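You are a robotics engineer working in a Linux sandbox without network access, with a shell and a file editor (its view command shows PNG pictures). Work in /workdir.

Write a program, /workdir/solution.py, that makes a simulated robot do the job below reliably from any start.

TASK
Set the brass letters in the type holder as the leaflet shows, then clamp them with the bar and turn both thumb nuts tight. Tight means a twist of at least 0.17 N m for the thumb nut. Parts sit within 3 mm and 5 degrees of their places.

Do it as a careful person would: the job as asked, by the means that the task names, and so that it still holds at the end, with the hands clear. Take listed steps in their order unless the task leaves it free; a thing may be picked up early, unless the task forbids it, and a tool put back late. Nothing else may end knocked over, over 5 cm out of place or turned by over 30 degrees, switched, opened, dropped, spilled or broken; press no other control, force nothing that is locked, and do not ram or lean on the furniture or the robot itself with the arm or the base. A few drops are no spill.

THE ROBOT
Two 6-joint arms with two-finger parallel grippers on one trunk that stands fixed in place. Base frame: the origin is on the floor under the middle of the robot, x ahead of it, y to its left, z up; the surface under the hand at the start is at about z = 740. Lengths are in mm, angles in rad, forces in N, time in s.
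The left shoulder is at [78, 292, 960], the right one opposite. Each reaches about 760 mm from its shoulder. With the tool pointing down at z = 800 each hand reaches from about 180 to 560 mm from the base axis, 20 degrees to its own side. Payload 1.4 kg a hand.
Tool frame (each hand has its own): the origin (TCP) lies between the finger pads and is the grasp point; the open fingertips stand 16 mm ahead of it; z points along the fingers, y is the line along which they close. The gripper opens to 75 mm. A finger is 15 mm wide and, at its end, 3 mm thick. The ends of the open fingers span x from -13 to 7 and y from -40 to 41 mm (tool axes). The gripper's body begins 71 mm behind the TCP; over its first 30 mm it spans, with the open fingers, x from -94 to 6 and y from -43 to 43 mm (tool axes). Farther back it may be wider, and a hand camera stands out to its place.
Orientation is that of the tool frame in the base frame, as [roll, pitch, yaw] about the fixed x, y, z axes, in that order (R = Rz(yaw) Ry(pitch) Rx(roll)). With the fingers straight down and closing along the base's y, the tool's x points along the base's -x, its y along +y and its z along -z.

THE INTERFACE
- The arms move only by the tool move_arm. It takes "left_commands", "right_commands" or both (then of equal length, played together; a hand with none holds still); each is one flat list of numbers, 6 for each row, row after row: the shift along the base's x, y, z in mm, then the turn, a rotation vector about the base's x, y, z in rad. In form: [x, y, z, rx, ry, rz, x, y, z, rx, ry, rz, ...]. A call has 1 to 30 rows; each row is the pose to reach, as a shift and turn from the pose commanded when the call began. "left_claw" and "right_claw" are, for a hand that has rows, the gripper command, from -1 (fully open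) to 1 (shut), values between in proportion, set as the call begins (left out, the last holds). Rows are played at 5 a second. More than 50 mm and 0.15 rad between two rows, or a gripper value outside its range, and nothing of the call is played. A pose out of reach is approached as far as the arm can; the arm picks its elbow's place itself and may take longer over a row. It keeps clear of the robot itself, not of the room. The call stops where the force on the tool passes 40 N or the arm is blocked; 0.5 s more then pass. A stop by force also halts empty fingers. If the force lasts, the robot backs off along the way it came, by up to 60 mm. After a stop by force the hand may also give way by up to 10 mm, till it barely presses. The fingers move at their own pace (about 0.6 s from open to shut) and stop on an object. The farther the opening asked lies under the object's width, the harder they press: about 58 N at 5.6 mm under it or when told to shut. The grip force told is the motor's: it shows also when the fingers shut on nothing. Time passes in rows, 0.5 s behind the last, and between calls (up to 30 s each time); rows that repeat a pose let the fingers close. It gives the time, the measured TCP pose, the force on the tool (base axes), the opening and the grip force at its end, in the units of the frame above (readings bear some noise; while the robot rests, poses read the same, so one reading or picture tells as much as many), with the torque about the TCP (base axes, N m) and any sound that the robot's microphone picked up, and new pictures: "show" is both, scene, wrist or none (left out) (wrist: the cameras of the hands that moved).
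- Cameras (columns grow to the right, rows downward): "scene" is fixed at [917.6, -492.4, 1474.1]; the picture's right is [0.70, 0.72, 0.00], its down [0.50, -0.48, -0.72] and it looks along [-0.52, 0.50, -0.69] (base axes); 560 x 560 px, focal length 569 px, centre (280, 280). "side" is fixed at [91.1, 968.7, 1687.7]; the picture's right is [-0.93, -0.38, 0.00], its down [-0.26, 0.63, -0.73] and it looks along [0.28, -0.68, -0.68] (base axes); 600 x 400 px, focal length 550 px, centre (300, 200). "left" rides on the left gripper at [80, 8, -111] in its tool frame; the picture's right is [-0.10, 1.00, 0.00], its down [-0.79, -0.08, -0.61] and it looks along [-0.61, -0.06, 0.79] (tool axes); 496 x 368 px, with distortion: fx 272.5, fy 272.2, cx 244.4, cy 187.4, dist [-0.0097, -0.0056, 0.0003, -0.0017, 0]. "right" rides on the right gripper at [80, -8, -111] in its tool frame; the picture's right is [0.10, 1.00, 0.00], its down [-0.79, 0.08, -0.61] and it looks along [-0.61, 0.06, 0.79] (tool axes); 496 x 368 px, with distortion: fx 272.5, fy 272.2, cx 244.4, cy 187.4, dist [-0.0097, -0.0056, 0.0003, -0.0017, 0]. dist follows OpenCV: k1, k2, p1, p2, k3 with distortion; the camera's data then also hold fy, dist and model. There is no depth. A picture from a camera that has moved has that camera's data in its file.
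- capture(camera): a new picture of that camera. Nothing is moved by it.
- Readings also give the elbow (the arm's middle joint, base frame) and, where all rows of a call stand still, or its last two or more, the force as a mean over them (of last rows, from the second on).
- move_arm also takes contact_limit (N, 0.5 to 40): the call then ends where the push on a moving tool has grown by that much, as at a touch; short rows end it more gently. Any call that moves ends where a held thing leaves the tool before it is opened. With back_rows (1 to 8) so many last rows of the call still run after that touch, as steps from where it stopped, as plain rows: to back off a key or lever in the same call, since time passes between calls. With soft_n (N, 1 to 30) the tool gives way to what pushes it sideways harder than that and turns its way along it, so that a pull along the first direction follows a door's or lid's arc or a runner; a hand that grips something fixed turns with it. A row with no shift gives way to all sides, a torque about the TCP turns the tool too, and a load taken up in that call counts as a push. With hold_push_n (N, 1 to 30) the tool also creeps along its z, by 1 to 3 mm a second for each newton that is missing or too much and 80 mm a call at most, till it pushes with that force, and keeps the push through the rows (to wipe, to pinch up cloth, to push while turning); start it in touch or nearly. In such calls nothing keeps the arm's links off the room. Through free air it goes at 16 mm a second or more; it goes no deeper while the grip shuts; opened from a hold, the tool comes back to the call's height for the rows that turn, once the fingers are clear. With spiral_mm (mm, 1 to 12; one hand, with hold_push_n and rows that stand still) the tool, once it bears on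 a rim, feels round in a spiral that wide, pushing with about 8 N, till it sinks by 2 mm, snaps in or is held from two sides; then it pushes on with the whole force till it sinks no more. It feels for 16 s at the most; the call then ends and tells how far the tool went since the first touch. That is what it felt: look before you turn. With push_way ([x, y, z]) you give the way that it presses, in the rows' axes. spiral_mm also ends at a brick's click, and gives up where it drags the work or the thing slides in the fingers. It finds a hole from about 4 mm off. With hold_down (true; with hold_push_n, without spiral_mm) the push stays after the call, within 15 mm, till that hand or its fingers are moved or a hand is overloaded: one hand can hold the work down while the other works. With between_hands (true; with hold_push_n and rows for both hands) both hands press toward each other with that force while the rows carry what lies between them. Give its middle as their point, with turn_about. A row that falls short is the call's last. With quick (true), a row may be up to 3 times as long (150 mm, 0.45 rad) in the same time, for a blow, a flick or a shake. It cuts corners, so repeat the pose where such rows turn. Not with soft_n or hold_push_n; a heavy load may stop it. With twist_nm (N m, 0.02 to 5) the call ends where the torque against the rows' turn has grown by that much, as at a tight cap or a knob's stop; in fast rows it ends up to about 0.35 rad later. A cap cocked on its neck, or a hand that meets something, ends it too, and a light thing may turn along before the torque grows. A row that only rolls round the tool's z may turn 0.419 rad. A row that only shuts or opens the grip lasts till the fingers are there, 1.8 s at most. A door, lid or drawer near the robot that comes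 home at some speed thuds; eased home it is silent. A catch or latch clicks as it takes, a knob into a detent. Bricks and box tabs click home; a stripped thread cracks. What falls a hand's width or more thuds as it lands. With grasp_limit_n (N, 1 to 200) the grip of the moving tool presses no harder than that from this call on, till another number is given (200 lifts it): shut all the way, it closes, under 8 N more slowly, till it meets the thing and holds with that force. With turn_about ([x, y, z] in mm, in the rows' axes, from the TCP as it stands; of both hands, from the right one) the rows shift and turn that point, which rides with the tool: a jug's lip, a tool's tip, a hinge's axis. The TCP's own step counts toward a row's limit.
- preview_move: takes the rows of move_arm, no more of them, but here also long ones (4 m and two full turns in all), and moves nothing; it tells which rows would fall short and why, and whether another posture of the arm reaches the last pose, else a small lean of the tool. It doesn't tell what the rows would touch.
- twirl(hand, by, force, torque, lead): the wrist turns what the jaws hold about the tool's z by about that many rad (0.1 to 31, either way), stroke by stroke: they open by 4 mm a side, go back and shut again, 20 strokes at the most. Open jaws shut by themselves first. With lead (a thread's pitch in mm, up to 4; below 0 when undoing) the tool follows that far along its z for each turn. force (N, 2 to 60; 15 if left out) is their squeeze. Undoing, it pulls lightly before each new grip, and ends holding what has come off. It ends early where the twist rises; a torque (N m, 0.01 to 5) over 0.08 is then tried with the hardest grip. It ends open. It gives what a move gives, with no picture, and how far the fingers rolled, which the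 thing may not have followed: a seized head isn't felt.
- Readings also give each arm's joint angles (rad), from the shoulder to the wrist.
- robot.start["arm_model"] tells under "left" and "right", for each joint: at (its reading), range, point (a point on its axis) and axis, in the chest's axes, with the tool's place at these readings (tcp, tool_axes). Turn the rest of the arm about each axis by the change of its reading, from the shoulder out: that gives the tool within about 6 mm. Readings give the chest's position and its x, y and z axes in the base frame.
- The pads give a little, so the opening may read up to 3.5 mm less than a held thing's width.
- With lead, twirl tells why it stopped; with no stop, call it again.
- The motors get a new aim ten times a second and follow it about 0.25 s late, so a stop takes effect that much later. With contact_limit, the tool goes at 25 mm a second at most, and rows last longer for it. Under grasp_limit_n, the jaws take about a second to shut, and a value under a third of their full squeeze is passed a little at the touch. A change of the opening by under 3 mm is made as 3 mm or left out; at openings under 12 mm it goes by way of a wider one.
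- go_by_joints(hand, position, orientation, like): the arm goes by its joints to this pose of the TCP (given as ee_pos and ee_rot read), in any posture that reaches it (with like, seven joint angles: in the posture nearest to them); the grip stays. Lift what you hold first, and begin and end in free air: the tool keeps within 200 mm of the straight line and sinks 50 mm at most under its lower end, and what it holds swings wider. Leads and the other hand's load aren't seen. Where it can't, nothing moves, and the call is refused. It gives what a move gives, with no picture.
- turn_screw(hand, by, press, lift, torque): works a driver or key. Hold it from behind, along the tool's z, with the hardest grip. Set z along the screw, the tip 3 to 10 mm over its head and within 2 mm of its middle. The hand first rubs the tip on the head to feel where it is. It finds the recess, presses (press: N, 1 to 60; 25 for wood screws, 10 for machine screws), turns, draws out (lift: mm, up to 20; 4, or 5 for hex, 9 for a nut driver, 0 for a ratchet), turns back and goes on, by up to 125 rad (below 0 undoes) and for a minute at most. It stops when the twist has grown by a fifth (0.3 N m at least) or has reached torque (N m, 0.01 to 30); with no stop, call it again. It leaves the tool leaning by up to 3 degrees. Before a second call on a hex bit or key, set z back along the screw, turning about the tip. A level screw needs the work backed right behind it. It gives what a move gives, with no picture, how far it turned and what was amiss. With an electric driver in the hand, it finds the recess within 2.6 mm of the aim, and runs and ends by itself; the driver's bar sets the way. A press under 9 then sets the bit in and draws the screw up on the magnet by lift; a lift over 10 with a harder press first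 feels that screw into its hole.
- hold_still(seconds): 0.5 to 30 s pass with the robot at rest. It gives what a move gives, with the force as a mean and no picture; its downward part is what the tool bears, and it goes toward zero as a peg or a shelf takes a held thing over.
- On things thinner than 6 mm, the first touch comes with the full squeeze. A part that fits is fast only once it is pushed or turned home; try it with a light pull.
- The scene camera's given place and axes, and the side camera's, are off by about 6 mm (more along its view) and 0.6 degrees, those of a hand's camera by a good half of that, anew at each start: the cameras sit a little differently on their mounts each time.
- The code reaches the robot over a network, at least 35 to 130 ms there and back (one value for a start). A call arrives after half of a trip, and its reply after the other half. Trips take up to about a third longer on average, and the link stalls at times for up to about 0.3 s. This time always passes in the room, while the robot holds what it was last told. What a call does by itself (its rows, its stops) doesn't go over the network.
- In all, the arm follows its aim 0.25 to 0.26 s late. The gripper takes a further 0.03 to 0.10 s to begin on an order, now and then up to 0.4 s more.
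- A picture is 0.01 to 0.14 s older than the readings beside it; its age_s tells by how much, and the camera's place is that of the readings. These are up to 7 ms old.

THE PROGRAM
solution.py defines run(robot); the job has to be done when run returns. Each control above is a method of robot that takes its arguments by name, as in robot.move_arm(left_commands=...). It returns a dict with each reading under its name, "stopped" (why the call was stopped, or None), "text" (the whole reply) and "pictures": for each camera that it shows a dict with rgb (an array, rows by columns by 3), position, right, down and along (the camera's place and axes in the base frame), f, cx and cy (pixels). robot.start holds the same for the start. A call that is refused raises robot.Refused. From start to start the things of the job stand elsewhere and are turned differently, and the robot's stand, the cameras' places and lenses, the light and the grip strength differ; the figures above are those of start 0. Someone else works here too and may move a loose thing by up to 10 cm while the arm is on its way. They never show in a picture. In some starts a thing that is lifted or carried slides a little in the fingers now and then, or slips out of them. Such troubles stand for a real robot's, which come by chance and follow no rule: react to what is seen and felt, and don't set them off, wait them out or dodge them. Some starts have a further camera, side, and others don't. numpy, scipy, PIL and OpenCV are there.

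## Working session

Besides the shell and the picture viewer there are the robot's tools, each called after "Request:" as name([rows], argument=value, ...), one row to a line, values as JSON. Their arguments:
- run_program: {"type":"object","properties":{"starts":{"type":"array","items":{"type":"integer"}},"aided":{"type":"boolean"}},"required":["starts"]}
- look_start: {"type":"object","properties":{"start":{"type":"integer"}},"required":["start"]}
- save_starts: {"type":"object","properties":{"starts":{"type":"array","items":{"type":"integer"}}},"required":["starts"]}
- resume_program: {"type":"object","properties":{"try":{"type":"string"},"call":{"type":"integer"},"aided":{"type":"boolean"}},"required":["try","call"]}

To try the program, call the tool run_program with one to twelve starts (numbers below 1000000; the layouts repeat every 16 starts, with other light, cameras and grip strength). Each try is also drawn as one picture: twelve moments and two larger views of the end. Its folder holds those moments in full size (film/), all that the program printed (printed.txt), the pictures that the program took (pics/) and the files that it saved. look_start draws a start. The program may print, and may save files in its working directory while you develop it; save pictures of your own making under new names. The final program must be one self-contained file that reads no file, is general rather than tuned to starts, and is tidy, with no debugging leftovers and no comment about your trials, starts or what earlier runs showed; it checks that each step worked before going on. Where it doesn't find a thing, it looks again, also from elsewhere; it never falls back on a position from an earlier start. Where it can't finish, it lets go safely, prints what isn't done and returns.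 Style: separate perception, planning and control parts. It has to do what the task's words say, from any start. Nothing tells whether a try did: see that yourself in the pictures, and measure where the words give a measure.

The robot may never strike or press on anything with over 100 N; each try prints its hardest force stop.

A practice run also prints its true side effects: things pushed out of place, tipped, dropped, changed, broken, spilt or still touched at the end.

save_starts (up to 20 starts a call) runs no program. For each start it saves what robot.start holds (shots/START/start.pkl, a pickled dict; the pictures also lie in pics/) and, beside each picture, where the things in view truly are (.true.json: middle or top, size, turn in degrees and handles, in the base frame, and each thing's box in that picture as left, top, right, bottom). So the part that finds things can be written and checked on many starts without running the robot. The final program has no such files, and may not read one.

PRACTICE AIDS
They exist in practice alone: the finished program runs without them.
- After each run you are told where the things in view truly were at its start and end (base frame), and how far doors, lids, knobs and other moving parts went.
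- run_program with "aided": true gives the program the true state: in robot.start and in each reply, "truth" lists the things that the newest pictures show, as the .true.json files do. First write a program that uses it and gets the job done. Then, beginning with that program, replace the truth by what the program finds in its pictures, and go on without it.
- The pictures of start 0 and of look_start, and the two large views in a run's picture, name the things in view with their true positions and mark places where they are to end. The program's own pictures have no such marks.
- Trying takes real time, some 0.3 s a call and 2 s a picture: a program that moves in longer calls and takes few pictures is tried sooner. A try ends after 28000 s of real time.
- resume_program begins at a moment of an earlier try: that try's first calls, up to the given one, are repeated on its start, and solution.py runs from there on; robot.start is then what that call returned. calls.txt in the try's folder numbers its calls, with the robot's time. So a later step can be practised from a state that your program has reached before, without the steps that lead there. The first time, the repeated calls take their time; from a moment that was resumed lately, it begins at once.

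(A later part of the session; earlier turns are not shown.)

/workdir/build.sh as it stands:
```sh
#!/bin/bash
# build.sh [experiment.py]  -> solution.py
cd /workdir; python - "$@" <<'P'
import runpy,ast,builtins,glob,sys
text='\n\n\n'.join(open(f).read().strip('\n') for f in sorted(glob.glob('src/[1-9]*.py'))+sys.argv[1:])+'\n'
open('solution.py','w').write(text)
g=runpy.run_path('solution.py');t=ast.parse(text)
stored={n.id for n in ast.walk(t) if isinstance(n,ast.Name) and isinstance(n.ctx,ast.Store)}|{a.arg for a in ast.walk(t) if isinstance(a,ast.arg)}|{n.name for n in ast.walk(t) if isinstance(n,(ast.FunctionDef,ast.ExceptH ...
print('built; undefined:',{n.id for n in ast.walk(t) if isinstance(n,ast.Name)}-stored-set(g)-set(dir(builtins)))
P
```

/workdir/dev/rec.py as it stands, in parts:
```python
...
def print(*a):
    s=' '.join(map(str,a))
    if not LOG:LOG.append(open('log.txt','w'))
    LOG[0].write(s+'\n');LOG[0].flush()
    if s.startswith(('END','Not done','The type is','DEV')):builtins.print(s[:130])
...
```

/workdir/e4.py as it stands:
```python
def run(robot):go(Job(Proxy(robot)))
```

Request:
run_program(starts=[1000,1001,1002,1003,1004,1005,1006,1007,1008,1009,1010,1011], aided=false)

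```text
start 1000: the program ran to its end; ended at 2151 s after 1215 calls; force stops 0; side effects: none; picture: runs/039_start1000/film.png
truly, at the start (base frame, mm): type holder middle [530.0, -155.0, 758.0], turned -90.0 degrees; letter o block middle [438.0, 237.0, 763.0], turned -7.0 degrees; letter r block middle [353.0, 65.0, 755.0], turned 1.0 degrees; letter r block middle [565.0, -590.0, 755.0], turned 177.0 degrees; letter a block middle [545.0, 276.0, 750.0], turned -156.0 degrees; letter v block middle [337.0, -372.0, 759.0], turned 41.0 degrees; letter e block middle [650.0, 116.0, 763.0], turned 129.0 degrees; letter l block middle [432.0, 45.0, 763.0], turned -27.0 degrees; letter a block middle [459.0, 106.0, 763.0], turned -176.0 degrees; letter t block middle [458.0, -607.0, 755.0], turned 158.0 degrees; letter e block middle [650.0, 191.0, 763.0], turned -61.0 degrees; letter l block middle [495.0, 77.0, 763.0], turned -90.0 degrees; letter i block middle [480.0, 238.0, 763.0], turned -108.0 degrees; letter e block middle [506.0, 141.0, 763.0], turned 108.0 degrees; letter r block middle [532.0, -370.0, 763.0], turned -90.0 degrees; clamp bar middle [500.0, -520.0, 760.0], turned 0.0 degrees
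truly, at the end (base frame, mm): type holder middle [530.0, -155.0, 758.0], turned -90.0 degrees; letter o block middle [551.0, -215.0, 763.0], turned 90.0 degrees; letter r block middle [551.0, -174.0, 763.0], turned -90.0 degrees; letter r block middle [509.0, -103.0, 763.0], turned -90.0 degrees; letter a block middle [508.0, -209.0, 763.0], turned -90.0 degrees; letter v block middle [551.0, -133.0, 763.0], turned -90.0 degrees; letter e block middle [508.0, -122.0, 763.0], turned -90.0 degrees; letter l block middle [551.0, -95.0, 763.0], turned -90.0 degrees; letter a block middle [551.0, -154.0, 763.0], turned -90.0 degrees; letter t block middle [509.0, -189.0, 763.0], turned -90.0 degrees; letter e block middle [509.0, -170.0, 763.0], turned -90.0 degrees; letter l block middle [508.0, -153.0, 763.0], turned -90.0 degrees; letter i block middle [508.0, -138.0, 763.0], turned 90.0 degrees; letter e block middle [551.0, -113.0, 763.0], turned -90.0 degrees; letter r block middle [551.0, -194.0, 763.0], turned -90.0 degrees; clamp bar middle [529.0, -156.0, 763.0], turned 90.0 degrees
The type is set and clamped.

start 1001: the program ran to its end; ended at 1912 s after 1034 calls; force stops 0; side effects: none; picture: runs/039_start1001/film.png
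truly, at the start (base frame, mm): type holder middle [380.0, -155.0, 758.0], turned -90.0 degrees; letter o block middle [455.0, 29.0, 763.0], turned -99.0 degrees; letter r block middle [305.0, 78.0, 763.0], turned -19.0 degrees; letter r block middle [447.0, -370.0, 763.0], turned -90.0 degrees; letter a block middle [424.0, 221.0, 763.0], turned 23.0 degrees; letter v block middle [307.0, -594.0, 755.0], turned -51.0 degrees; letter e block middle [412.0, 76.0, 763.0], turned 10.0 degrees; letter l block middle [198.0, 97.0, 763.0], turned -61.0 degrees; letter a block middle [303.0, 149.0, 763.0], turned 2.0 degrees; letter t block middle [317.0, -370.0, 763.0], turned -90.0 degrees; letter e block middle [366.0, 160.0, 763.0], turned 22.0 degrees; letter l block middle [213.0, 138.0, 763.0], turned -175.0 degrees; letter i block middle [532.0, 244.0, 750.0], turned -90.0 degrees; letter e block middle [482.0, 90.0, 763.0], turned -121.0 degrees; letter r block middle [382.0, -370.0, 763.0], turned -90.0 degrees; clamp bar middle [350.0, -520.0, 760.0], turned 0.0 degrees
truly, at the end (base frame, mm): type holder middle [380.0, -155.0, 758.0], turned -90.0 degrees; letter o block middle [401.0, -215.0, 763.0], turned -90.0 degrees; letter r block middle [359.0, -103.0, 763.0], turned -90.0 degrees; letter r block middle [401.0, -194.0, 763.0], turned -90.0 degrees; letter a block middle [359.0, -209.0, 763.0], turned -90.0 degrees; letter v block middle [401.0, -133.0, 763.0], turned -90.0 degrees; letter e block middle [359.0, -170.0, 763.0], turned -90.0 degrees; letter l block middle [359.0, -153.0, 763.0], turned -90.0 degrees; letter a block middle [401.0, -154.0, 763.0], turned -90.0 degrees; letter t block middle [359.0, -189.0, 763.0], turned -90.0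 degrees; letter e block middle [401.0, -113.0, 763.0], turned -90.0 degrees; letter l block middle [401.0, -96.0, 763.0], turned -89.0 degrees; letter i block middle [359.0, -138.0, 763.0], turned 90.0 degrees; letter e block middle [359.0, -122.0, 763.0], turned -90.0 degrees; letter r block middle [401.0, -174.0, 763.0], turned -90.0 degrees; clamp bar middle [380.0, -155.0, 763.0], turned 90.0 degrees
The type is set and clamped.

start 1002: the program ran to its end; ended at 2402 s after 1271 calls; force stops 0; side effects: none; picture: runs/039_start1002/film.png
truly, at the start (base frame, mm): type holder middle [430.0, -105.0, 758.0], turned -90.0 degrees; letter o block middle [530.0, 291.0, 763.0], turned 7.0 degrees; letter r block middle [476.0, 177.0, 763.0], turned 99.0 degrees; letter r block middle [497.0, -320.0, 763.0], turned -90.0 degrees; letter a block middle [485.0, 282.0, 763.0], turned -156.0 degrees; letter v block middle [302.0, -320.0, 763.0], turned -90.0 degrees; letter e block middle [527.0, 143.0, 763.0], turned 3.0 degrees; letter l block middle [231.0, 107.0, 755.0], turned 83.0 degrees; letter a block middle [242.0, 190.0, 755.0], turned 59.0 degrees; letter t block middle [367.0, -320.0, 763.0], turned -90.0 degrees; letter e block middle [493.0, 229.0, 763.0], turned -84.0 degrees; letter l block middle [228.0, 149.0, 755.0], turned 104.0 degrees; letter i block middle [279.0, 334.0, 746.0], turned 12.0 degrees; letter e block middle [393.0, 146.0, 763.0], turned 104.0 degrees; letter r block middle [487.0, -544.0, 755.0], turned -127.0 degrees; clamp bar middle [400.0, -470.0, 760.0], turned 0.0 degrees
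truly, at the end (base frame, mm): type holder middle [430.0, -105.0, 758.0], turned -90.0 degrees; letter o block middle [451.0, -165.0, 763.0], turned -90.0 degrees; letter r block middle [408.0, -53.0, 763.0], turned -90.0 degrees; letter r block middle [451.0, -144.0, 763.0], turned -90.0 degrees; letter a block middle [408.0, -159.0, 763.0], turned -90.0 degrees; letter v block middle [451.0, -83.0, 763.0], turned -90.0 degrees; letter e block middle [409.0, -120.0, 763.0], turned -90.0 degrees; letter l block middle [451.0, -46.0, 763.0], turned -90.0 degrees; letter a block middle [451.0, -104.0, 763.0], turned -90.0 degrees; letter t block middle [408.0, -139.0, 763.0], turned -90.0 degrees; letter e block middle [451.0, -63.0, 763.0], turned -90.0 degrees; letter l block middle [409.0, -103.0, 763.0], turned -90.0 degrees; letter i block middle [409.0, -88.0, 763.0], turned 90.0 degrees; letter e block middle [409.0, -72.0, 763.0], turned -90.0 degrees; letter r block middle [451.0, -124.0, 763.0], turned -90.0 degrees; clamp bar middle [430.0, -105.0, 763.0], turned 90.0 degrees
Trying again: the right hand did not get hold of the R.
Trying again: the A is not as it was.
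Trying again: the right arm stopped: stopped in row 6 (right hand): the held thing left the tool; the commanded pose is now the measured one.
Trying again: the right hand did not get hold of the bar.
Trying again: the right arm stopped: stopped in row 20 (right hand): the held thing left the tool; the commanded pose is now the measured one.
Trying again: the right arm stopped: stopped in row 18 (right hand): the held thing left the tool; the commanded pose is now the measured one.
Trying again: the right arm stopped: stopped in row 22 (right hand): the held thing left the tool; the commanded pose is now the measured one.
The type is set and clamped.

start 1003: the program ran to its end; ended at 2285 s after 1207 calls; force stops 0; side effects: none; picture: runs/039_start1003/film.png
truly, at the start (base frame, mm): type holder middle [430.0, -105.0, 758.0], turned -90.0 degrees; letter o block middle [371.0, 292.0, 763.0], turned 31.0 degrees; letter r block middle [256.0, 136.0, 763.0], turned 5.0 degrees; letter r block middle [497.0, -320.0, 763.0], turned -90.0 degrees; letter a block middle [532.0, 295.0, 755.0], turned -87.0 degrees; letter v block middle [302.0, -320.0, 763.0], turned -90.0 degrees; letter e block middle [482.0, 131.0, 763.0], turned -155.0 degrees; letter l block middle [249.0, 199.0, 763.0], turned 0.0 degrees; letter a block middle [307.0, 123.0, 763.0], turned -10.0 degrees; letter t block middle [367.0, -320.0, 763.0], turned -90.0 degrees; letter e block middle [365.0, 74.0, 763.0], turned 164.0 degrees; letter l block middle [336.0, 177.0, 763.0], turned 122.0 degrees; letter i block middle [292.0, 53.0, 746.0], turned 155.0 degrees; letter e block middle [434.0, 162.0, 763.0], turned -42.0 degrees; letter r block middle [395.0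, -551.0, 755.0], turned -20.0 degrees; clamp bar middle [400.0, -470.0, 760.0], turned 0.0 degrees
truly, at the end (base frame, mm): type holder middle [430.0, -105.0, 758.0], turned -90.0 degrees; letter o block middle [451.0, -165.0, 763.0], turned -90.0 degrees; letter r block middle [409.0, -53.0, 763.0], turned -90.0 degrees; letter r block middle [451.0, -144.0, 763.0], turned -90.0 degrees; letter a block middle [409.0, -159.0, 763.0], turned -90.0 degrees; letter v block middle [451.0, -83.0, 763.0], turned -90.0 degrees; letter e block middle [409.0, -72.0, 763.0], turned -90.0 degrees; letter l block middle [409.0, -103.0, 763.0], turned -90.0 degrees; letter a block middle [451.0, -104.0, 763.0], turned -90.0 degrees; letter t block middle [409.0, -139.0, 763.0], turned -90.0 degrees; letter e block middle [451.0, -63.0, 763.0], turned -90.0 degrees; letter l block middle [451.0, -46.0, 763.0], turned -90.0 degrees; letter i block middle [409.0, -88.0, 763.0], turned 90.0 degrees; letter e block middle [409.0, -120.0, 763.0], turned -90.0 degrees; letter r block middle [451.0, -124.0, 763.0], turned -90.0 degrees; clamp bar middle [429.0, -105.0, 763.0], turned 90.0 degrees
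Trying again: the right arm stopped: stopped in row 5 (right hand): the held thing left the tool; the commanded pose is now the measured one.
Trying again: the right arm stopped: stopped in row 15 (right hand): the held thing left the tool; the commanded pose is now the measured one.
The type is set and clamped.

start 1004: the program ran to its end; ended at 1932 s after 1069 calls; force stops 0; side effects: none; picture: runs/039_start1004/film.png
truly, at the start (base frame, mm): type holder middle [380.0, -55.0, 758.0], turned -90.0 degrees; letter r block middle [377.0, 242.0, 763.0], turned -121.0 degrees; letter r block middle [403.0, -502.0, 755.0], turned 167.0 degrees; letter a block middle [434.0, 331.0, 763.0], turned -118.0 degrees; letter v block middle [252.0, -270.0, 763.0], turned -90.0 degrees; letter e block middle [180.0, 249.0, 755.0], turned -57.0 degrees; letter l block middle [318.0, 235.0, 763.0], turned -90.0 degrees; letter a block middle [487.0, 219.0, 763.0], turned -48.0 degrees; letter t block middle [317.0, -270.0, 763.0], turned -90.0 degrees; letter e block middle [465.0, 284.0, 763.0], turned -37.0 degrees; letter l block middle [250.0, 192.0, 763.0], turned 22.0 degrees; letter i block middle [519.0, 313.0, 746.0], turned -136.0 degrees; letter e block middle [441.0, 234.0, 763.0], turned -29.0 degrees; letter r block middle [382.0, -270.0, 763.0], turned -90.0 degrees; clamp bar middle [350.0, -420.0, 760.0], turned 0.0 degrees; thumb nut middle [404.0, -309.0, 753.0], turned -113.0 degrees
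truly, at the end (base frame, mm): type holder middle [380.0, -55.0, 758.0], turned -90.0 degrees; letter o block middle [400.0, -115.0, 763.0], turned 90.0 degrees; letter r block middle [359.0, -3.0, 763.0], turned -90.0 degrees; letter r block middle [401.0, -74.0, 763.0], turned -90.0 degrees; letter a block middle [358.0, -109.0, 763.0], turned -90.0 degrees; letter v block middle [401.0, -33.0, 763.0], turned -90.0 degrees; letter e block middle [359.0, -22.0, 763.0], turned -90.0 degrees; letter l block middle [401.0, 4.0, 763.0], turned -90.0 degrees; letter a block middle [401.0, -54.0, 763.0], turned -90.0 degrees; letter t block middle [359.0, -89.0, 763.0], turned -90.0 degrees; letter e block middle [359.0, -70.0, 763.0], turned -90.0 degrees; letter l block middle [359.0, -53.0, 763.0], turned -90.0 degrees; letter i block middle [359.0, -38.0, 763.0], turned -90.0 degrees; letter e block middle [401.0, -13.0, 763.0], turned -90.0 degrees; letter r block middle [401.0, -94.0, 763.0], turned -90.0 degrees; clamp bar middle [379.0, -55.0, 763.0], turned 90.0 degrees
Trying again: the left arm stopped: out of reach.
Trying again: the E is not as it was.
Trying again: the left arm finds no way there.
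Trying again: the left arm finds no way there.
The type is set and clamped.

start 1005: the program ran to its end; ended at 2720 s after 1523 calls; force stops 0; side effects: none; picture: runs/039_start1005/film.png
truly, at the start (base frame, mm): type holder middle [380.0, -55.0, 758.0], turned -90.0 degrees; letter o block middle [178.0, 261.0, 750.0], turned 129.0 degrees; letter r block middle [321.0, 246.0, 763.0], turned -28.0 degrees; letter r block middle [447.0, -270.0, 763.0], turned -90.0 degrees; letter a block middle [421.0, 299.0, 763.0], turned -44.0 degrees; letter v block middle [252.0, -270.0, 763.0], turned -90.0 degrees; letter e block middle [397.0, 247.0, 763.0], turned -33.0 degrees; letter l block middle [435.0, 167.0, 763.0], turned 21.0 degrees; letter a block middle [177.0, 178.0, 750.0], turned -2.0 degrees; letter t block middle [193.0, -489.0, 755.0], turned 178.0 degrees; letter e block middle [342.0, 135.0, 763.0], turned -69.0 degrees; letter l block middle [179.0, 221.0, 755.0], turned 99.0 degrees; letter i block middle [283.0, 271.0, 763.0], turned 149.0 degrees; letter e block middle [517.0, 224.0, 749.0], turned -168.0 degrees; letter r block middle [417.0, -505.0, 755.0], turned 19.0 degrees; clamp bar middle [350.0, -420.0, 760.0], turned 0.0 degrees
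truly, at the end (base frame, mm): type holder middle [380.0, -55.0, 758.0], turned -90.0 degrees; letter o block middle [401.0, -115.0, 763.0], turned -90.0 degrees; letter r block middle [401.0, -94.0, 763.0], turned -90.0 degrees; letter r block middle [359.0, -3.0, 763.0], turned -90.0 degrees; letter a block middle [401.0, -54.0, 763.0], turned -90.0 degrees; letter v block middle [401.0, -33.0, 763.0], turned -90.0 degrees; letter e block middle [401.0, -13.0, 763.0], turned -90.0 degrees; letter l block middle [401.0, 4.0, 763.0], turned -90.0 degrees; letter a block middle [359.0, -109.0, 763.0], turned -90.0 degrees; letter t block middle [359.0, -89.0, 763.0], turned -90.0 degrees; letter e block middle [359.0, -70.0, 763.0], turned -90.0 degrees; letter l block middle [359.0, -53.0, 763.0], turned -90.0 degrees; letter i block middle [359.0, -38.0, 763.0], turned 90.0 degrees; letter e block middle [359.0, -22.0, 763.0], turned -90.0 degrees; letter r block middle [401.0, -74.0, 763.0], turned -90.0 degrees; clamp bar middle [380.0, -55.0, 763.0], turned 90.0 degrees
Trying again: the right arm stopped: stopped in row 16 (right hand): the held thing left the tool; the commanded pose is now the measured one.
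Trying again: the right arm stopped: stopped in row 7 (right hand): the held thing left the tool; the commanded pose is now the measured one.
Trying again: the R is not as it was.
Trying again: the right arm stopped: stopped in row 5 (right hand): the held thing left the tool; the commanded pose is now the measured one.
Trying again: the A is not as it was.
Trying again: the left arm stopped: stopped in row 10 (left hand): the held thing left the tool; the commanded pose is now the measured one.
Trying again: the right arm stopped: stopped in row 1 (right hand): the held thing left the tool; the commanded pose is now the measured one.
Trying again: the L is not as it was.
The type is set and clamped.

start 1006: the program ran to its end; ended at 2287 s after 1198 calls; force stops 0; side effects: none; picture: runs/039_start1006/film.png
truly, at the start (base frame, mm): type holder middle [480.0, -5.0, 758.0], turned -90.0 degrees; letter o block middle [463.0, 434.0, 750.0], turned -10.0 degrees; letter r block middle [532.0, 209.0, 763.0], turned 140.0 degrees; letter r block middle [547.0, -220.0, 763.0], turned -90.0 degrees; letter a block middle [505.0, 383.0, 763.0], turned -108.0 degrees; letter v block middle [352.0, -220.0, 763.0], turned -90.0 degrees; letter e block middle [277.0, 259.0, 755.0], turned -157.0 degrees; letter l block middle [395.0, 260.0, 763.0], turned -115.0 degrees; letter a block middle [523.0, 285.0, 763.0], turned 1.0 degrees; letter t block middle [281.0, -245.0, 755.0], turned -81.0 degrees; letter e block middle [536.0, 146.0, 749.0], turned -99.0 degrees; letter l block middle [593.0, 195.0, 763.0], turned 120.0 degrees; letter i block middle [446.0, 307.0, 763.0], turned 69.0 degrees; letter e block middle [592.0, 241.0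, 763.0], turned -105.0 degrees; letter r block middle [482.0, -220.0, 763.0], turned -90.0 degrees; clamp bar middle [450.0, -370.0, 760.0], turned 0.0 degrees
truly, at the end (base frame, mm): type holder middle [480.0, -5.0, 758.0], turned -90.0 degrees; letter o block middle [500.0, -65.0, 763.0], turned -90.0 degrees; letter r block middle [458.0, 47.0, 763.0], turned -90.0 degrees; letter r block middle [501.0, -24.0, 763.0], turned -90.0 degrees; letter a block middle [458.0, -59.0, 763.0], turned -90.0 degrees; letter v block middle [501.0, 17.0, 763.0], turned -90.0 degrees; letter e block middle [501.0, 37.0, 763.0], turned -90.0 degrees; letter l block middle [501.0, 55.0, 763.0], turned -90.0 degrees; letter a block middle [501.0, -4.0, 763.0], turned -90.0 degrees; letter t block middle [458.0, -39.0, 763.0], turned -90.0 degrees; letter e block middle [458.0, -20.0, 763.0], turned -90.0 degrees; letter l block middle [458.0, -3.0, 763.0], turned -90.0 degrees; letter i block middle [458.0, 12.0, 763.0], turned -90.0 degrees; letter e block middle [458.0, 28.0, 763.0], turned -90.0 degrees; letter r block middle [501.0, -44.0, 763.0], turned -90.0 degrees; clamp bar middle [479.0, -5.0, 763.0], turned 90.0 degrees
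Trying again: the A is not as it was.
The type is set and clamped.

start 1007: the program ran to its end; ended at 2339 s after 1271 calls; force stops 0; side effects: none; picture: runs/039_start1007/film.png
truly, at the start (base frame, mm): type holder middle [430.0, -105.0, 758.0], turned -90.0 degrees; letter o block middle [277.0, 280.0, 763.0], turned 99.0 degrees; letter r block middle [303.0, 120.0, 763.0], turned -90.0 degrees; letter r block middle [483.0, -550.0, 755.0], turned -167.0 degrees; letter a block middle [345.0, 277.0, 763.0], turned -92.0 degrees; letter v block middle [237.0, -391.0, 758.0], turned -115.0 degrees; letter e block middle [364.0, 173.0, 763.0], turned 164.0 degrees; letter l block middle [572.0, 158.0, 748.0], turned -158.0 degrees; letter a block middle [465.0, 160.0, 763.0], turned -141.0 degrees; letter t block middle [367.0, -320.0, 763.0], turned -90.0 degrees; letter e block middle [512.0, 209.0, 763.0], turned -160.0 degrees; letter l block middle [234.0, 99.0, 755.0], turned 57.0 degrees; letter i block middle [374.0, 45.0, 746.0], turned 104.0 degrees; letter e block middle [215.0, 166.0, 750.0], turned 100.0 degrees; letter r block middle [432.0, -320.0, 763.0], turned -90.0 degrees; clamp bar middle [400.0, -470.0, 760.0], turned 0.0 degrees
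truly, at the end (base frame, mm): type holder middle [430.0, -105.0, 758.0], turned -90.0 degrees; letter o block middle [451.0, -165.0, 763.0], turned 90.0 degrees; letter r block middle [451.0, -124.0, 763.0], turned -90.0 degrees; letter r block middle [409.0, -53.0, 763.0], turned -90.0 degrees; letter a block middle [451.0, -104.0, 763.0], turned -90.0 degrees; letter v block middle [451.0, -83.0, 763.0], turned -90.0 degrees; letter e block middle [451.0, -63.0, 763.0], turned -90.0 degrees; letter l block middle [409.0, -103.0, 763.0], turned -90.0 degrees; letter a block middle [409.0, -159.0, 763.0], turned -90.0 degrees; letter t block middle [409.0, -139.0, 763.0], turned -90.0 degrees; letter e block middle [409.0, -120.0, 763.0], turned -90.0 degrees; letter l block middle [451.0, -46.0, 763.0], turned -90.0 degrees; letter i block middle [409.0, -88.0, 763.0], turned -90.0 degrees; letter e block middle [409.0, -72.0, 763.0], turned -90.0 degrees; letter r block middle [451.0, -144.0, 763.0], turned -90.0 degrees; clamp bar middle [430.0, -105.0, 763.0], turned 90.0 degrees
Trying again: the left arm stopped: stopped in row 7 (left hand): the held thing left the tool; the commanded pose is now the measured one.
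Trying again: the left arm stopped: stopped in row 5 (left hand): the held thing left the tool; the commanded pose is now the measured one.
Trying again: the left arm stopped: stopped in row 6 (left hand): the held thing left the tool; the commanded pose is now the measured one.
The type is set and clamped.

start 1008: the program ran to its end; ended at 2498 s after 1364 calls; force stops 0; side effects: none; picture: runs/039_start1008/film.png
truly, at the start (base frame, mm): type holder middle [480.0, -5.0, 758.0], turned -90.0 degrees; letter o block middle [311.0, 354.0, 763.0], turned 70.0 degrees; letter r block middle [412.0, 258.0, 763.0], turned -102.0 degrees; letter r block middle [547.0, -220.0, 763.0], turned -90.0 degrees; letter a block middle [536.0, 395.0, 763.0], turned -89.0 degrees; letter v block middle [352.0, -220.0, 763.0], turned -90.0 degrees; letter e block middle [618.0, 265.0, 749.0], turned 98.0 degrees; letter l block middle [413.0, 293.0, 763.0], turned -91.0 degrees; letter a block middle [537.0, 218.0, 763.0], turned -90.0 degrees; letter t block middle [417.0, -220.0, 763.0], turned -90.0 degrees; letter e block middle [324.0, 152.0, 750.0], turned -7.0 degrees; letter l block middle [264.0, 256.0, 750.0], turned 110.0 degrees; letter i block middle [464.0, 436.0, 746.0], turned -51.0 degrees; letter e block middle [529.0, 256.0, 763.0], turned -138.0 degrees; letter r block middle [482.0, -220.0, 763.0], turned -90.0 degrees; clamp bar middle [450.0, -370.0, 760.0], turned 0.0 degrees
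truly, at the end (base frame, mm): type holder middle [480.0, -5.0, 758.0], turned -90.0 degrees; letter o block middle [501.0, -65.0, 763.0], turned -90.0 degrees; letter r block middle [501.0, -24.0, 763.0], turned -90.0 degrees; letter r block middle [458.0, 47.0, 763.0], turned -90.0 degrees; letter a block middle [459.0, -59.0, 763.0], turned -90.0 degrees; letter v block middle [501.0, 17.0, 763.0], turned -90.0 degrees; letter e block middle [458.0, 28.0, 763.0], turned -90.0 degrees; letter l block middle [501.0, 54.0, 763.0], turned -90.0 degrees; letter a block middle [501.0, -4.0, 763.0], turned -90.0 degrees; letter t block middle [459.0, -39.0, 763.0], turned -90.0 degrees; letter e block middle [459.0, -21.0, 763.0], turned -90.0 degrees; letter l block middle [459.0, -3.0, 763.0], turned -90.0 degrees; letter i block middle [459.0, 12.0, 763.0], turned -90.0 degrees; letter e block middle [501.0, 37.0, 763.0], turned -90.0 degrees; letter r block middle [501.0, -44.0, 763.0], turned -90.0 degrees; clamp bar middle [480.0, -5.0, 763.0], turned 90.0 degrees
The type is set and clamped.

start 1009: the program ran to its end; ended at 963 s after 584 calls; force stops 0; side effects: none; picture: runs/039_start1009/film.png
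truly, at the start (base frame, mm): type holder middle [380.0, -55.0, 758.0], turned -90.0 degrees; letter o block middle [264.0, 304.0, 763.0], turned 100.0 degrees; letter r block middle [449.0, 175.0, 763.0], turned -152.0 degrees; letter r block middle [447.0, -270.0, 763.0], turned -90.0 degrees; letter a block middle [496.0, 355.0, 755.0], turned 179.0 degrees; letter v block middle [252.0, -270.0, 763.0], turned -90.0 degrees; letter e block middle [173.0, 232.0, 749.0], turned -37.0 degrees; letter l block middle [309.0, 152.0, 763.0], turned 141.0 degrees; letter a block middle [235.0, 191.0, 763.0], turned 39.0 degrees; letter t block middle [181.0, -336.0, 755.0], turned -50.0 degrees; letter e block middle [343.0, 341.0, 763.0], turned 161.0 degrees; letter l block middle [214.0, 155.0, 763.0], turned -99.0 degrees; letter i block middle [208.0, 300.0, 763.0], turned 179.0 degrees; letter e block middle [344.0, 219.0, 763.0], turned -101.0 degrees; letter r block middle [382.0, -270.0, 763.0], turned -90.0 degrees; clamp bar middle [350.0, -420.0, 760.0], turned 0.0 degrees
truly, at the end (base frame, mm): type holder middle [380.0, -55.0, 758.0], turned -90.0 degrees; letter o block middle [401.0, -115.0, 763.0], turned 90.0 degrees; letter r block middle [449.0, 175.0, 763.0], turned -152.0 degrees; letter r block middle [401.0, -74.0, 763.0], turned -90.0 degrees; letter a block middle [496.0, 355.0, 755.0], turned 179.0 degrees; letter v block middle [401.0, -33.0, 763.0], turned -90.0 degrees; letter e block middle [250.0, -159.0, 755.0], turned 110.0 degrees; letter l block middle [309.0, 152.0, 763.0], turned 141.0 degrees; letter a block middle [401.0, -54.0, 763.0], turned -90.0 degrees; letter t block middle [181.0, -336.0, 755.0], turned -50.0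 degrees; letter e block middle [401.0, -13.0, 763.0], turned -90.0 degrees; letter l block middle [401.0, 5.0, 763.0], turned -89.0 degrees; letter i block middle [208.0, 300.0, 763.0], turned 179.0 degrees; letter e block middle [344.0, 219.0, 763.0], turned -101.0 degrees; letter r block middle [401.0, -94.0, 763.0], turned -90.0 degrees; clamp bar middle [350.0, -420.0, 760.0], turned 0.0 degrees
Trying again: the E is not as it was.
Trying again: the A is not as it was.
Trying again: the A is not as it was.
Not done: setting ATELIER of ATELIER; laying the bar; tightening the right nut; tightening the left nut.

start 1010: the program ran to its end; ended at 2474 s after 1356 calls; force stops 0; side effects: none; picture: runs/039_start1010/film.png
truly, at the start (base frame, mm): type holder middle [530.0, -5.0, 758.0], turned -90.0 degrees; letter o block middle [382.0, 335.0, 763.0], turned -170.0 degrees; letter r block middle [403.0, 220.0, 763.0], turned -90.0 degrees; letter r block middle [397.0, -459.0, 755.0], turned -74.0 degrees; letter a block middle [586.0, 424.0, 750.0], turned -57.0 degrees; letter v block middle [532.0, -453.0, 755.0], turned 13.0 degrees; letter e block middle [643.0, 297.0, 763.0], turned -98.0 degrees; letter l block middle [573.0, 274.0, 763.0], turned 79.0 degrees; letter a block middle [365.0, 287.0, 763.0], turned -179.0 degrees; letter t block middle [467.0, -220.0, 763.0], turned -90.0 degrees; letter e block middle [399.0, 180.0, 763.0], turned 166.0 degrees; letter l block middle [471.0, 250.0, 763.0], turned 120.0 degrees; letter i block middle [473.0, 140.0, 746.0], turned -28.0 degrees; letter e block middle [607.0, 219.0, 763.0], turned 28.0 degrees; letter r block middle [532.0, -220.0, 763.0], turned -90.0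 degrees; clamp bar middle [500.0, -370.0, 760.0], turned 0.0 degrees
truly, at the end (base frame, mm): type holder middle [530.0, -5.0, 758.0], turned -90.0 degrees; letter o block middle [550.0, -65.0, 763.0], turned -90.0 degrees; letter r block middle [551.0, -24.0, 763.0], turned -90.0 degrees; letter r block middle [509.0, 47.0, 763.0], turned -90.0 degrees; letter a block middle [551.0, -4.0, 763.0], turned -90.0 degrees; letter v block middle [551.0, 17.0, 763.0], turned -90.0 degrees; letter e block middle [509.0, 28.0, 763.0], turned -90.0 degrees; letter l block middle [509.0, -3.0, 763.0], turned -90.0 degrees; letter a block middle [508.0, -59.0, 763.0], turned -90.0 degrees; letter t block middle [508.0, -39.0, 763.0], turned -90.0 degrees; letter e block middle [508.0, -20.0, 763.0], turned -90.0 degrees; letter l block middle [551.0, 55.0, 763.0], turned -90.0 degrees; letter i block middle [509.0, 12.0, 763.0], turned 90.0 degrees; letter e block middle [551.0, 37.0, 763.0], turned -90.0 degrees; letter r block middle [551.0, -44.0, 763.0], turned -90.0 degrees; clamp bar middle [529.0, -6.0, 763.0], turned 90.0 degrees
Trying again: the left arm stopped: stopped in row 5 (left hand): the held thing left the tool; the commanded pose is now the measured one.
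Trying again: the right arm stopped: stopped in row 5 (right hand): the held thing left the tool; the commanded pose is now the measured one.
Trying again: the A is not as it was.
Trying again: the I is not as it was.
Trying again: the R is not as it was.
Trying again: the right arm stopped: stopped in row 27 (right hand): the held thing left the tool; the commanded pose is now the measured one.
Trying again: the right arm stopped: stopped in row 7 (right hand): the held thing left the tool; the commanded pose is now the measured one.
The type is set and clamped.

start 1011: the program ran to its end; ended at 2002 s after 1073 calls; force stops 0; side effects: none; picture: runs/039_start1011/film.png
truly, at the start (base frame, mm): type holder middle [380.0, -5.0, 758.0], turned -90.0 degrees; letter o block middle [421.0, 327.0, 763.0], turned 94.0 degrees; letter r block middle [398.0, 227.0, 763.0], turned 38.0 degrees; letter r block middle [256.0, -435.0, 755.0], turned 105.0 degrees; letter a block middle [279.0, 332.0, 763.0], turned -130.0 degrees; letter v block middle [190.0, -242.0, 755.0], turned -13.0 degrees; letter e block middle [542.0, 258.0, 755.0], turned 81.0 degrees; letter l block middle [209.0, 233.0, 763.0], turned -2.0 degrees; letter a block middle [301.0, 267.0, 763.0], turned -64.0 degrees; letter t block middle [192.0, -292.0, 755.0], turned -87.0 degrees; letter e block middle [371.0, 362.0, 763.0], turned 26.0 degrees; letter l block middle [282.0, 217.0, 763.0], turned -89.0 degrees; letter i block middle [307.0, 130.0, 750.0], turned 4.0 degrees; letter e block middle [448.0, 260.0, 763.0], turned 102.0 degrees; letter r block middle [382.0, -220.0, 763.0], turned -90.0 degrees; clamp bar middle [350.0, -370.0, 760.0], turned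 0.0 degrees
truly, at the end (base frame, mm): type holder middle [380.0, -5.0, 758.0], turned -90.0 degrees; letter o block middle [401.0, -65.0, 763.0], turned 90.0 degrees; letter r block middle [359.0, 46.0, 763.0], turned -90.0 degrees; letter r block middle [401.0, -24.0, 763.0], turned -90.0 degrees; letter a block middle [358.0, -59.0, 763.0], turned -90.0 degrees; letter v block middle [401.0, 17.0, 763.0], turned -90.0 degrees; letter e block middle [359.0, -21.0, 763.0], turned -90.0 degrees; letter l block middle [359.0, -3.0, 763.0], turned -90.0 degrees; letter a block middle [401.0, -4.0, 763.0], turned -90.0 degrees; letter t block middle [359.0, -39.0, 763.0], turned -90.0 degrees; letter e block middle [401.0, 37.0, 763.0], turned -90.0 degrees; letter l block middle [401.0, 54.0, 763.0], turned -90.0 degrees; letter i block middle [359.0, 12.0, 763.0], turned 90.0 degrees; letter e block middle [359.0, 27.0, 763.0], turned -90.0 degrees; letter r block middle [401.0, -44.0, 763.0], turned -90.0 degrees; clamp bar middle [380.0, -6.0, 763.0], turned 90.0 degrees
Trying again: the O is not as it was.
Trying again: the left arm stopped: stopped in row 5 (left hand): the held thing left the tool; the commanded pose is now the measured one.
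Trying again: the left arm stopped: stopped in row 6 (left hand): the held thing left the tool; the commanded pose is now the measured one.
Trying again: the right arm stopped: stopped in row 4 (right hand): the held thing left the tool; the commanded pose is now the measured one.
Trying again: the right hand did not get hold of the bar.
The type is set and clamped.
```

```bash
cd /workdir; cp /tmp/final_a.py final_a.txt; tail -12 runs/039_start1009/calls.txt | cut -c1-160; ls runs/039_start1009 runs/039_start1009/pics | tail -8; sed -n 1,158p src/60_grasp.py
```

```text
573 944.0 s move_arm
574 944.1 s capture
575 944.3 s preview_move
576 950.2 s move_arm
577 950.3 s preview_move
578 955.3 s move_arm
579 955.3 s capture
580 955.5 s preview_move
581 958.3 s move_arm
582 958.3 s capture
583 958.5 s preview_move
584 963.3 s move_arm
622_right.json
622_right.png
626_right.json
626_right.png
631_left.json
631_left.png
634_left.json
634_left.png
# ======================================================================================
# Planning: grasps, and putting a part down on the way to take it anew
# ======================================================================================

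LIFT = 46.0  # parts are approached and left straight upward, by this much
TIPPED = 15 * DEG  # a block let go at this tilt falls flat
SLOT_TILT = 10  # degrees: a block enters its slot with one edge of its foot first
MARGINS = ((2.5, 12.0), (0.0, 8.0))  # clearance, and opening beyond the part's width: as a rule, and at a pinch


def pad_points(step, low):
    """Points on the inner face of a finger."""
    points = grid(np.arange(6, -25, -step), [0], np.arange(15, low, -step))
    return points[points[:, 0] > np.interp(points[:, 2], *FLARE)]


def pinches(height, rise, pitches):
    """Tool poses that take a flat thing at the origin from above, the fingers ending at a rise; and their costs."""
    tools = pointing_down(0 * Z, 0.0, np.multiply(pitches, DEG))
    pad = carry(tools, pad_points(1.0, 0))
    lowest = pad[..., 2].min(1) - 1
    bearing = pad[..., 2] - lowest[:, None] < height - rise
    middle = (pad[..., 0] * bearing).sum(1) / bearing.sum(1)
    return shifted(tools, np.c_[-middle, 0 * middle, rise - lowest]), (35 / bearing.sum(1)) ** 2


NUT_PINCHES = pinches(NUT_HEIGHT, 2.7, range(-90, 91, 10))
BAR_PINCHES = pinches(BAR_HEIGHT, 1.2, range(-55, 56, 5))


@lru_cache(maxsize=None)
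def grasps_of(kind):
    """Ways to hold a part: tool poses in its frame, the widths between the pads, and their costs."""
    if kind not in WIDTHS:
        (ways, effort), yaws = (BAR_PINCHES, (-90, 90)) if kind == "bar" else (NUT_PINCHES, range(0, 360, 15))
        tools = (spin(Z, np.multiply(yaws, DEG))[:, None] @ ways).reshape(-1, 4, 4)
        return tools, np.full(len(tools), 2 * SHAPES[kind].corners[:, 0].max()), np.tile(effort, len(yaws))
    frames = [(pose(19 * Z, np.pi / 2 * Z), BODY_DEPTH), (pose(18 * Z), WIDTHS[kind]),
              (pose(TYPE_HEIGHT / 2 * Z, np.pi / 2 * X), TYPE_HEIGHT)]
    flip, pitch, aside, deeper = grid((0, np.pi), range(-180, 180, 10), (-5, 0, 5), (-4, 0)).T
    ways = pointing_down(0 * Z, flip, pitch * DEG) @ pose(np.c_[aside, 0 * aside, deeper - TIP])
    tools = np.concatenate([frame @ ways for frame, _ in frames])
    widths = np.repeat([width for _, width in frames], len(ways))
    pad = carry(tools, pad_points(2.0, -12))
    area = 4 * np.any([((pad > low) & (pad < high)).all(-1) for low, high in SHAPES[kind].boxes], 0).sum(1)
    on_foot = ((pad[..., 2] < FOOT_HEIGHT + 3) & (abs(pad[..., 1]) < WIDTHS[kind] / 2 + 3)).any(1)
    keep = (area > 60) & ~(on_foot & (abs(tools[:, 0, 1]) > 0.5))
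    return tools[keep], widths[keep], (45 / area[keep]) ** 2 + 0.15 * abs(tools[keep, 2, 1])


def strain(calibration, side, tools):
    """How awkward tool poses are for an arm; infinite where it cannot take them."""
    q = calibration.joints(side, tools)
    slack = calibration.chains[side].slack(q)
    stretch = np.nan_to_num(q[..., 2]) - 0.24
    cost = 0.4 * np.exp(-np.maximum(slack, 0) / 0.12) + 0.6 * np.exp(-np.maximum(stretch - 0.2, 0) / 0.2)
    return np.where((slack > 0.07) & (stretch > 0.24), cost, np.inf)


def standoff(tools):
    """Where a hand comes from and goes back to: straight up, but along its fingers close to the robot's plate."""
    back = tools[..., :3, 2] / tools[..., 2:3, 2]
    return shifted(tools, LIFT * np.where(tools[..., :1, 3] < 220, back, Z))


def grasp_costs(world, thing, places, least, play, ways=None, rise=1.0):
    """The cost of each grasp with each arm, for a part at each of these poses and up to this share of the standoff."""
    grasps, widths = (ways or grasps_of(thing.kind))[:2]
    space, walls = world.space([thing]), Space(robot_solids(world.chains))
    tools = np.asarray(places)[:, None] @ grasps
    costs = np.full((len(tools), len(SIDES), len(grasps)), np.inf)
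    at, which = np.nonzero(tools[..., 2, 2] < -np.cos(57 * DEG))
    tools = np.array([tools[at, which], (1 - rise) * tools[at, which] + rise * standoff(tools[at, which])])
    strains = np.array([strain(world.calibration, side, tools).max(0) for side in SIDES]).T
    for width in set(widths):
        some = (widths[which] == width) & np.isfinite(strains).any(1)
        if some.any():
            low, high = tools[:, some]
            room = np.minimum(space.room(low, width + play), walls.room(high, width + play))
            cost = 0.5 * np.exp(-np.maximum(room, 0) / 3) + 0.25 * np.arccos(np.minimum(-low[:, 2, 2], 1)) ** 2
            costs[at[some], :, which[some]] = strains[some] + np.where(room > least, cost, np.inf)[:, None]
    return costs


def free_spots(world, thing):
    """Points on the table or a tray with room round them, near each arm and between both."""
    spots = grid(np.arange(255, 480, 20), np.arange(-420, 421, 20), [TABLE])
    spots = spots[carry(inv(world.bench), spots)[:, 0] > -195]
    room = np.full(len(spots), 90.0)
    for index, half in enumerate((HOLDER_HALF, TRAY_HALF, TRAY_HALF)):
        depth = depth_in(spots, box(world.calibration.fixture(index), (*np.negative(half), -200), (*half, 200)))
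        room = np.minimum(room, abs(depth) + 20 if index else depth)
        spots[depth < 0, 2] = FELT
    for solid in world.space([thing]).solids:
        if TABLE + 12 < corners(solid)[:, 2].max() < CRUISE:
            room = np.minimum(room, depth_in(spots + 8 * Z, solid))
    chosen = []
    for anchor in ((300, 0), (340, 0), (350, 200), (350, -200)):
        apart = np.min([norm(spots - spot) for spot in chosen + [0 * Z]], 0)
        merit = np.where((room > 45) & (apart > 50), room - 0.3 * norm(spots[:, :2] - anchor), -np.inf)
        if np.isfinite(merit.max()):
            chosen.append(spots[np.argmax(merit)])
    return chosen


def releases(thing):
    """The tilts at which a part can be let go on its way; one that is turned over may fall the last bit."""
    rest = int(np.argmax(RESTS[:, 2, :3] @ thing.pose[2, :3]))
    if thing.kind == "nut" and not thing.upright:
        return spin(unit(np.cross(thing.pose[2, :3], Z)), np.array([0, 40, 140, 180]) * DEG)
    if rest == 0:
        return RESTS[:1]
    if rest == 5:
        return pose(turn=[(np.pi / 2 + TIPPED) * X, (LEAN + TIPPED) * Y, np.pi * X, TIPPED * X, TIPPED * Y, 0 * X])
    return np.array([RESTS[rest], spin(unit(gap(RESTS[rest], RESTS[0])[3:]), TIPPED), RESTS[0]])


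def stopovers(world, thing, rests):
    """Poses of a part with these tilts on the free spots."""
    turns = (spin(Z, np.arange(0, 360, 20 if thing.kind in WIDTHS else 30) * DEG)[:, None] @ rests).reshape(-1, 4, 4)
    return np.reshape([resting(thing.kind, turns, spot, spot[2]) for spot in free_spots(world, thing)], (-1, 4, 4))


@dataclass
class Move:
    """One pick and place, and the cost of the whole way of which it is the first step."""

    thing: Thing
    side: str
    grasp: np.ndarray
    width: float
    play: float
    target: np.ndarray
    last: bool
    cost: float


def plan_move(world, thing, goals, goal_costs):
    """The first move of the cheapest way to bring a part to one of its goal poses; None if there is none."""
    grasps, widths, effort = grasps_of(thing.kind)
    for penalty, (least, play) in enumerate(MARGINS):
        taking = grasp_costs(world, thing, [thing.pose], least, play)[0] + 1 + effort + penalty
        for side, grasp in thing.barred:
            taking[SIDES.index(side), norm(gap(grasps, grasp)[:, 3:]) < 5 * DEG] = np.inf
        places, ending = goals, goal_costs
        if np.isfinite(taking.min()) and (taking + ending).min() > 2.6 + penalty and thing.kind != "bar":
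            stops = stopovers(world, thing, releases(thing))
            costs = grasp_costs(world, thing, stops, least + 1, play)
            places = np.concatenate([goals, stops])
            for _ in range(3):
                onward = (costs + 1 + effort + ending.min(0)).min((1, 2))
                ending = np.concatenate([goal_costs, costs + onward[:, None, None]])
        total = taking + ending
        place, arm, k = np.unravel_index(np.argmin(total), total.shape)
        if np.isfinite(total.min()):
            return Move(thing, SIDES[arm], grasps[k], widths[k], play, places[place], place < len(goals), total.min())
    return None
```

```bash
cd /workdir && cat mont.py; python - <<'E'
import glob,cv2,numpy as np,os
F=sorted(glob.glob('/workdir/runs/039_start1009/pics/*.png'))
print(len(F),' '.join(os.path.basename(f)[:5] for f in F[-75:]))
sel=[F[i] for i in (-72,-70,-68,-66,-64,-62,-60,-58,-4,-3,-2,-1)]
ims=[]
for f in sel:
    im=cv2.resize(cv2.imread(f),(400,297));cv2.putText(im,os.path.basename(f),(4,14),0,.5,(0,255,0));ims.append(im)
cv2.imwrite('/tmp/a.png',np.vstack([np.hstack(ims[i:i+4]) for i in (0,4,8)]))
E
```

```text
import sys,cv2,numpy as np
def mont(ims,cols,out,scale=1,rot=False):
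    ims=[cv2.imread(i) if isinstance(i,str) else i for i in ims]
    if rot: ims=[i[::-1,::-1] for i in ims]
    if scale!=1: ims=[cv2.resize(i,None,fx=scale,fy=scale,interpolation=cv2.INTER_CUBIC if scale>1 else cv2.INTER_AREA) for i in ims]
    h=max(i.shape[0] for i in ims);w=max(i.shape[1] for i in ims)
    rows=(len(ims)+cols-1)//cols
    o=np.zeros((rows*h,cols*w,3),np.uint8)
    for k,i in enumerate(ims):
        if i.ndim==2:i=np.dstack([i]*3)
        o[k//cols*h:k//cols*h+i.shape[0],k%cols*w:k%cols*w+i.shape[1]]=i
    cv2.imwrite(out,o)
import pickle
def load(path):
    a,b=pickle.load(open(path,'rb'))
    p=list(a['pictures'].values())[0]
    return p,b
def bgr(path): return np.ascontiguousarray(load(path)[0]['rgb'][:,:,::-1])
139 317_l 320_l 330_l 336_r 346_r 350_r 362_r 367_l 371_l 374_l 377_l 380_l 383_l 393_l 401_l 404_l 408_l 413_l 417_l 428_l 436_l 440_l 444_l 449_l 453_l 465_l 473_l 479_r 482_r 485_r 491_l 494_l 497_l 500_l 503_l 506_l 509_l 512_l 515_l 519_l 522_l 525_l 531_r 534_r 537_r 540_r 543_r 546_r 550_r 553_r 556_r 559_r 562_r 565_r 568_r 571_r 574_r 577_r 580_r 583_r 586_r 589_r 592_r 596_r 599_r 602_r 605_r 608_r 611_r 614_r 618_r 622_r 626_r 631_l 634_l
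```

View /tmp/a.png

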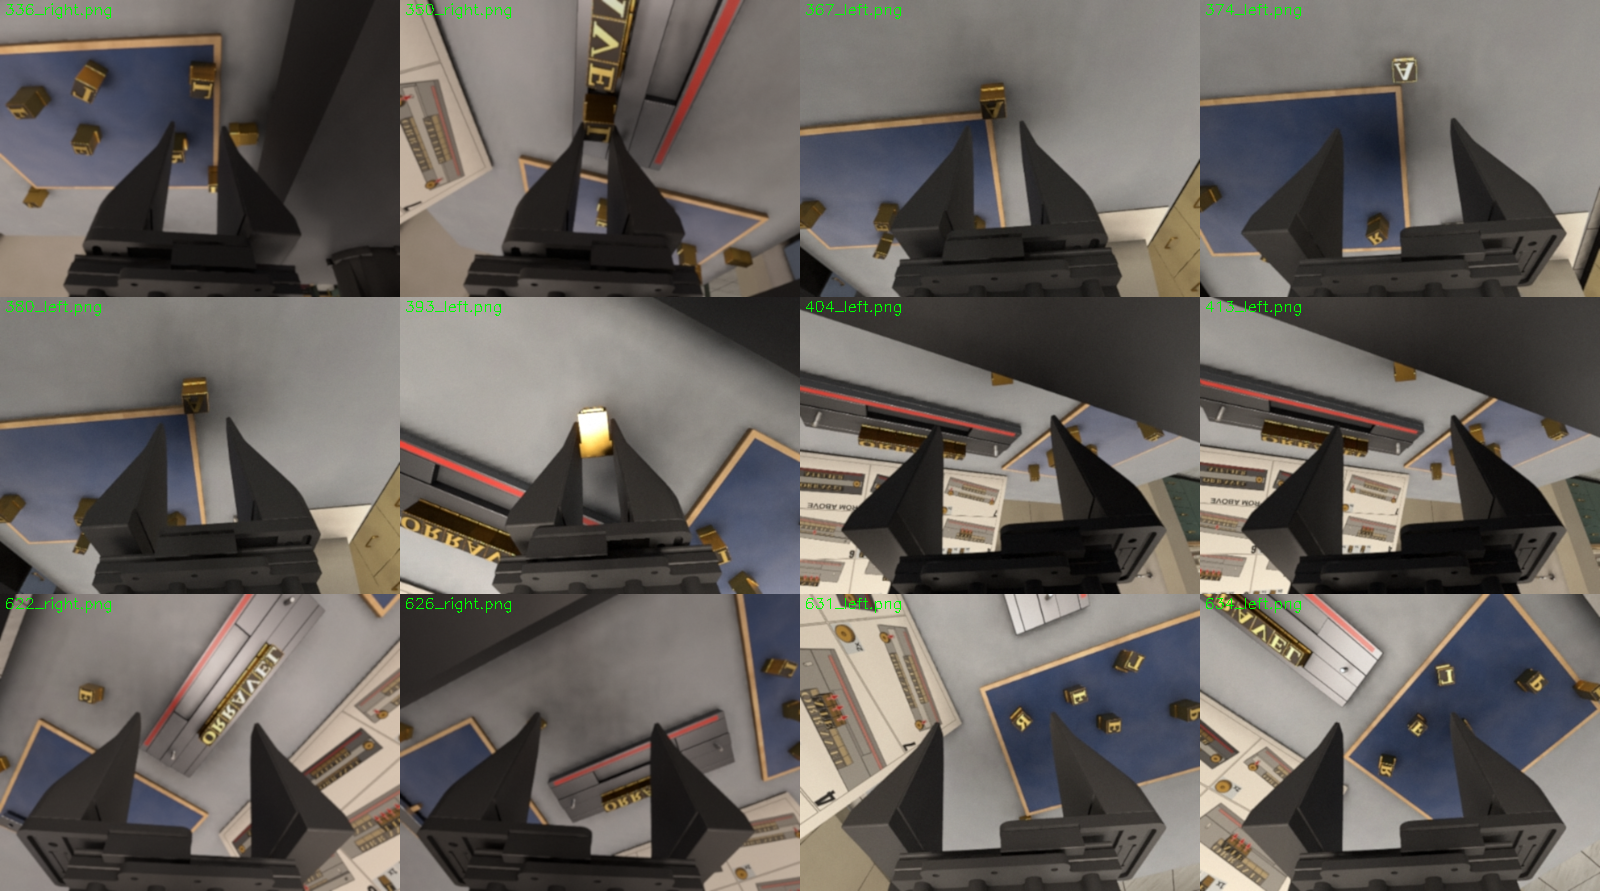

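```bash
cd /workdir && ./build.sh dev/rec.py e4.py
```

```text
built; undefined: set()
```

Request:
run_program(starts=[1009])

```text
start 1009: the program ran to its end; ended at 2133 s after 1207 calls; force stops 0; side effects: none; picture: runs/040_start1009/film.png
truly, at the start (base frame, mm): type holder middle [380.0, -55.0, 758.0], turned -90.0 degrees; letter o block middle [264.0, 304.0, 763.0], turned 100.0 degrees; letter r block middle [449.0, 175.0, 763.0], turned -152.0 degrees; letter r block middle [447.0, -270.0, 763.0], turned -90.0 degrees; letter a block middle [496.0, 355.0, 755.0], turned 179.0 degrees; letter v block middle [252.0, -270.0, 763.0], turned -90.0 degrees; letter e block middle [173.0, 232.0, 749.0], turned -37.0 degrees; letter l block middle [309.0, 152.0, 763.0], turned 141.0 degrees; letter a block middle [235.0, 191.0, 763.0], turned 39.0 degrees; letter t block middle [181.0, -336.0, 755.0], turned -50.0 degrees; letter e block middle [343.0, 341.0, 763.0], turned 161.0 degrees; letter l block middle [214.0, 155.0, 763.0], turned -99.0 degrees; letter i block middle [208.0, 300.0, 763.0], turned 179.0 degrees; letter e block middle [344.0, 219.0, 763.0], turned -101.0 degrees; letter r block middle [382.0, -270.0, 763.0], turned -90.0 degrees; clamp bar middle [350.0, -420.0, 760.0], turned 0.0 degrees
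truly, at the end (base frame, mm): type holder middle [380.0, -55.0, 758.0], turned -90.0 degrees; letter o block middle [401.0, -115.0, 763.0], turned 90.0 degrees; letter r block middle [359.0, -3.0, 763.0], turned -90.0 degrees; letter r block middle [401.0, -74.0, 763.0], turned -90.0 degrees; letter a block middle [359.0, -109.0, 763.0], turned -90.0 degrees; letter v block middle [401.0, -33.0, 763.0], turned -90.0 degrees; letter e block middle [359.0, -22.0, 763.0], turned -90.0 degrees; letter l block middle [359.0, -53.0, 763.0], turned -90.0 degrees; letter a block middle [401.0, -54.0, 763.0], turned -90.0 degrees; letter t block middle [359.0, -89.0, 763.0], turned -90.0 degrees; letter e block middle [359.0, -70.0, 763.0], turned -90.0 degrees; letter l block middle [401.0, 5.0, 763.0], turned -90.0 degrees; letter i block middle [359.0, -38.0, 763.0], turned -90.0 degrees; letter e block middle [401.0, -13.0, 763.0], turned -90.0 degrees; letter r block middle [401.0, -94.0, 763.0], turned -90.0 degrees; clamp bar middle [379.0, -55.0, 763.0], turned 90.0 degrees
The type is set and clamped.
END t2133 call 1207 mishaps 10 rows ['ORRAVEL', 'ATELIER'] F!(383,167,763) P!(254,235,763)
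```

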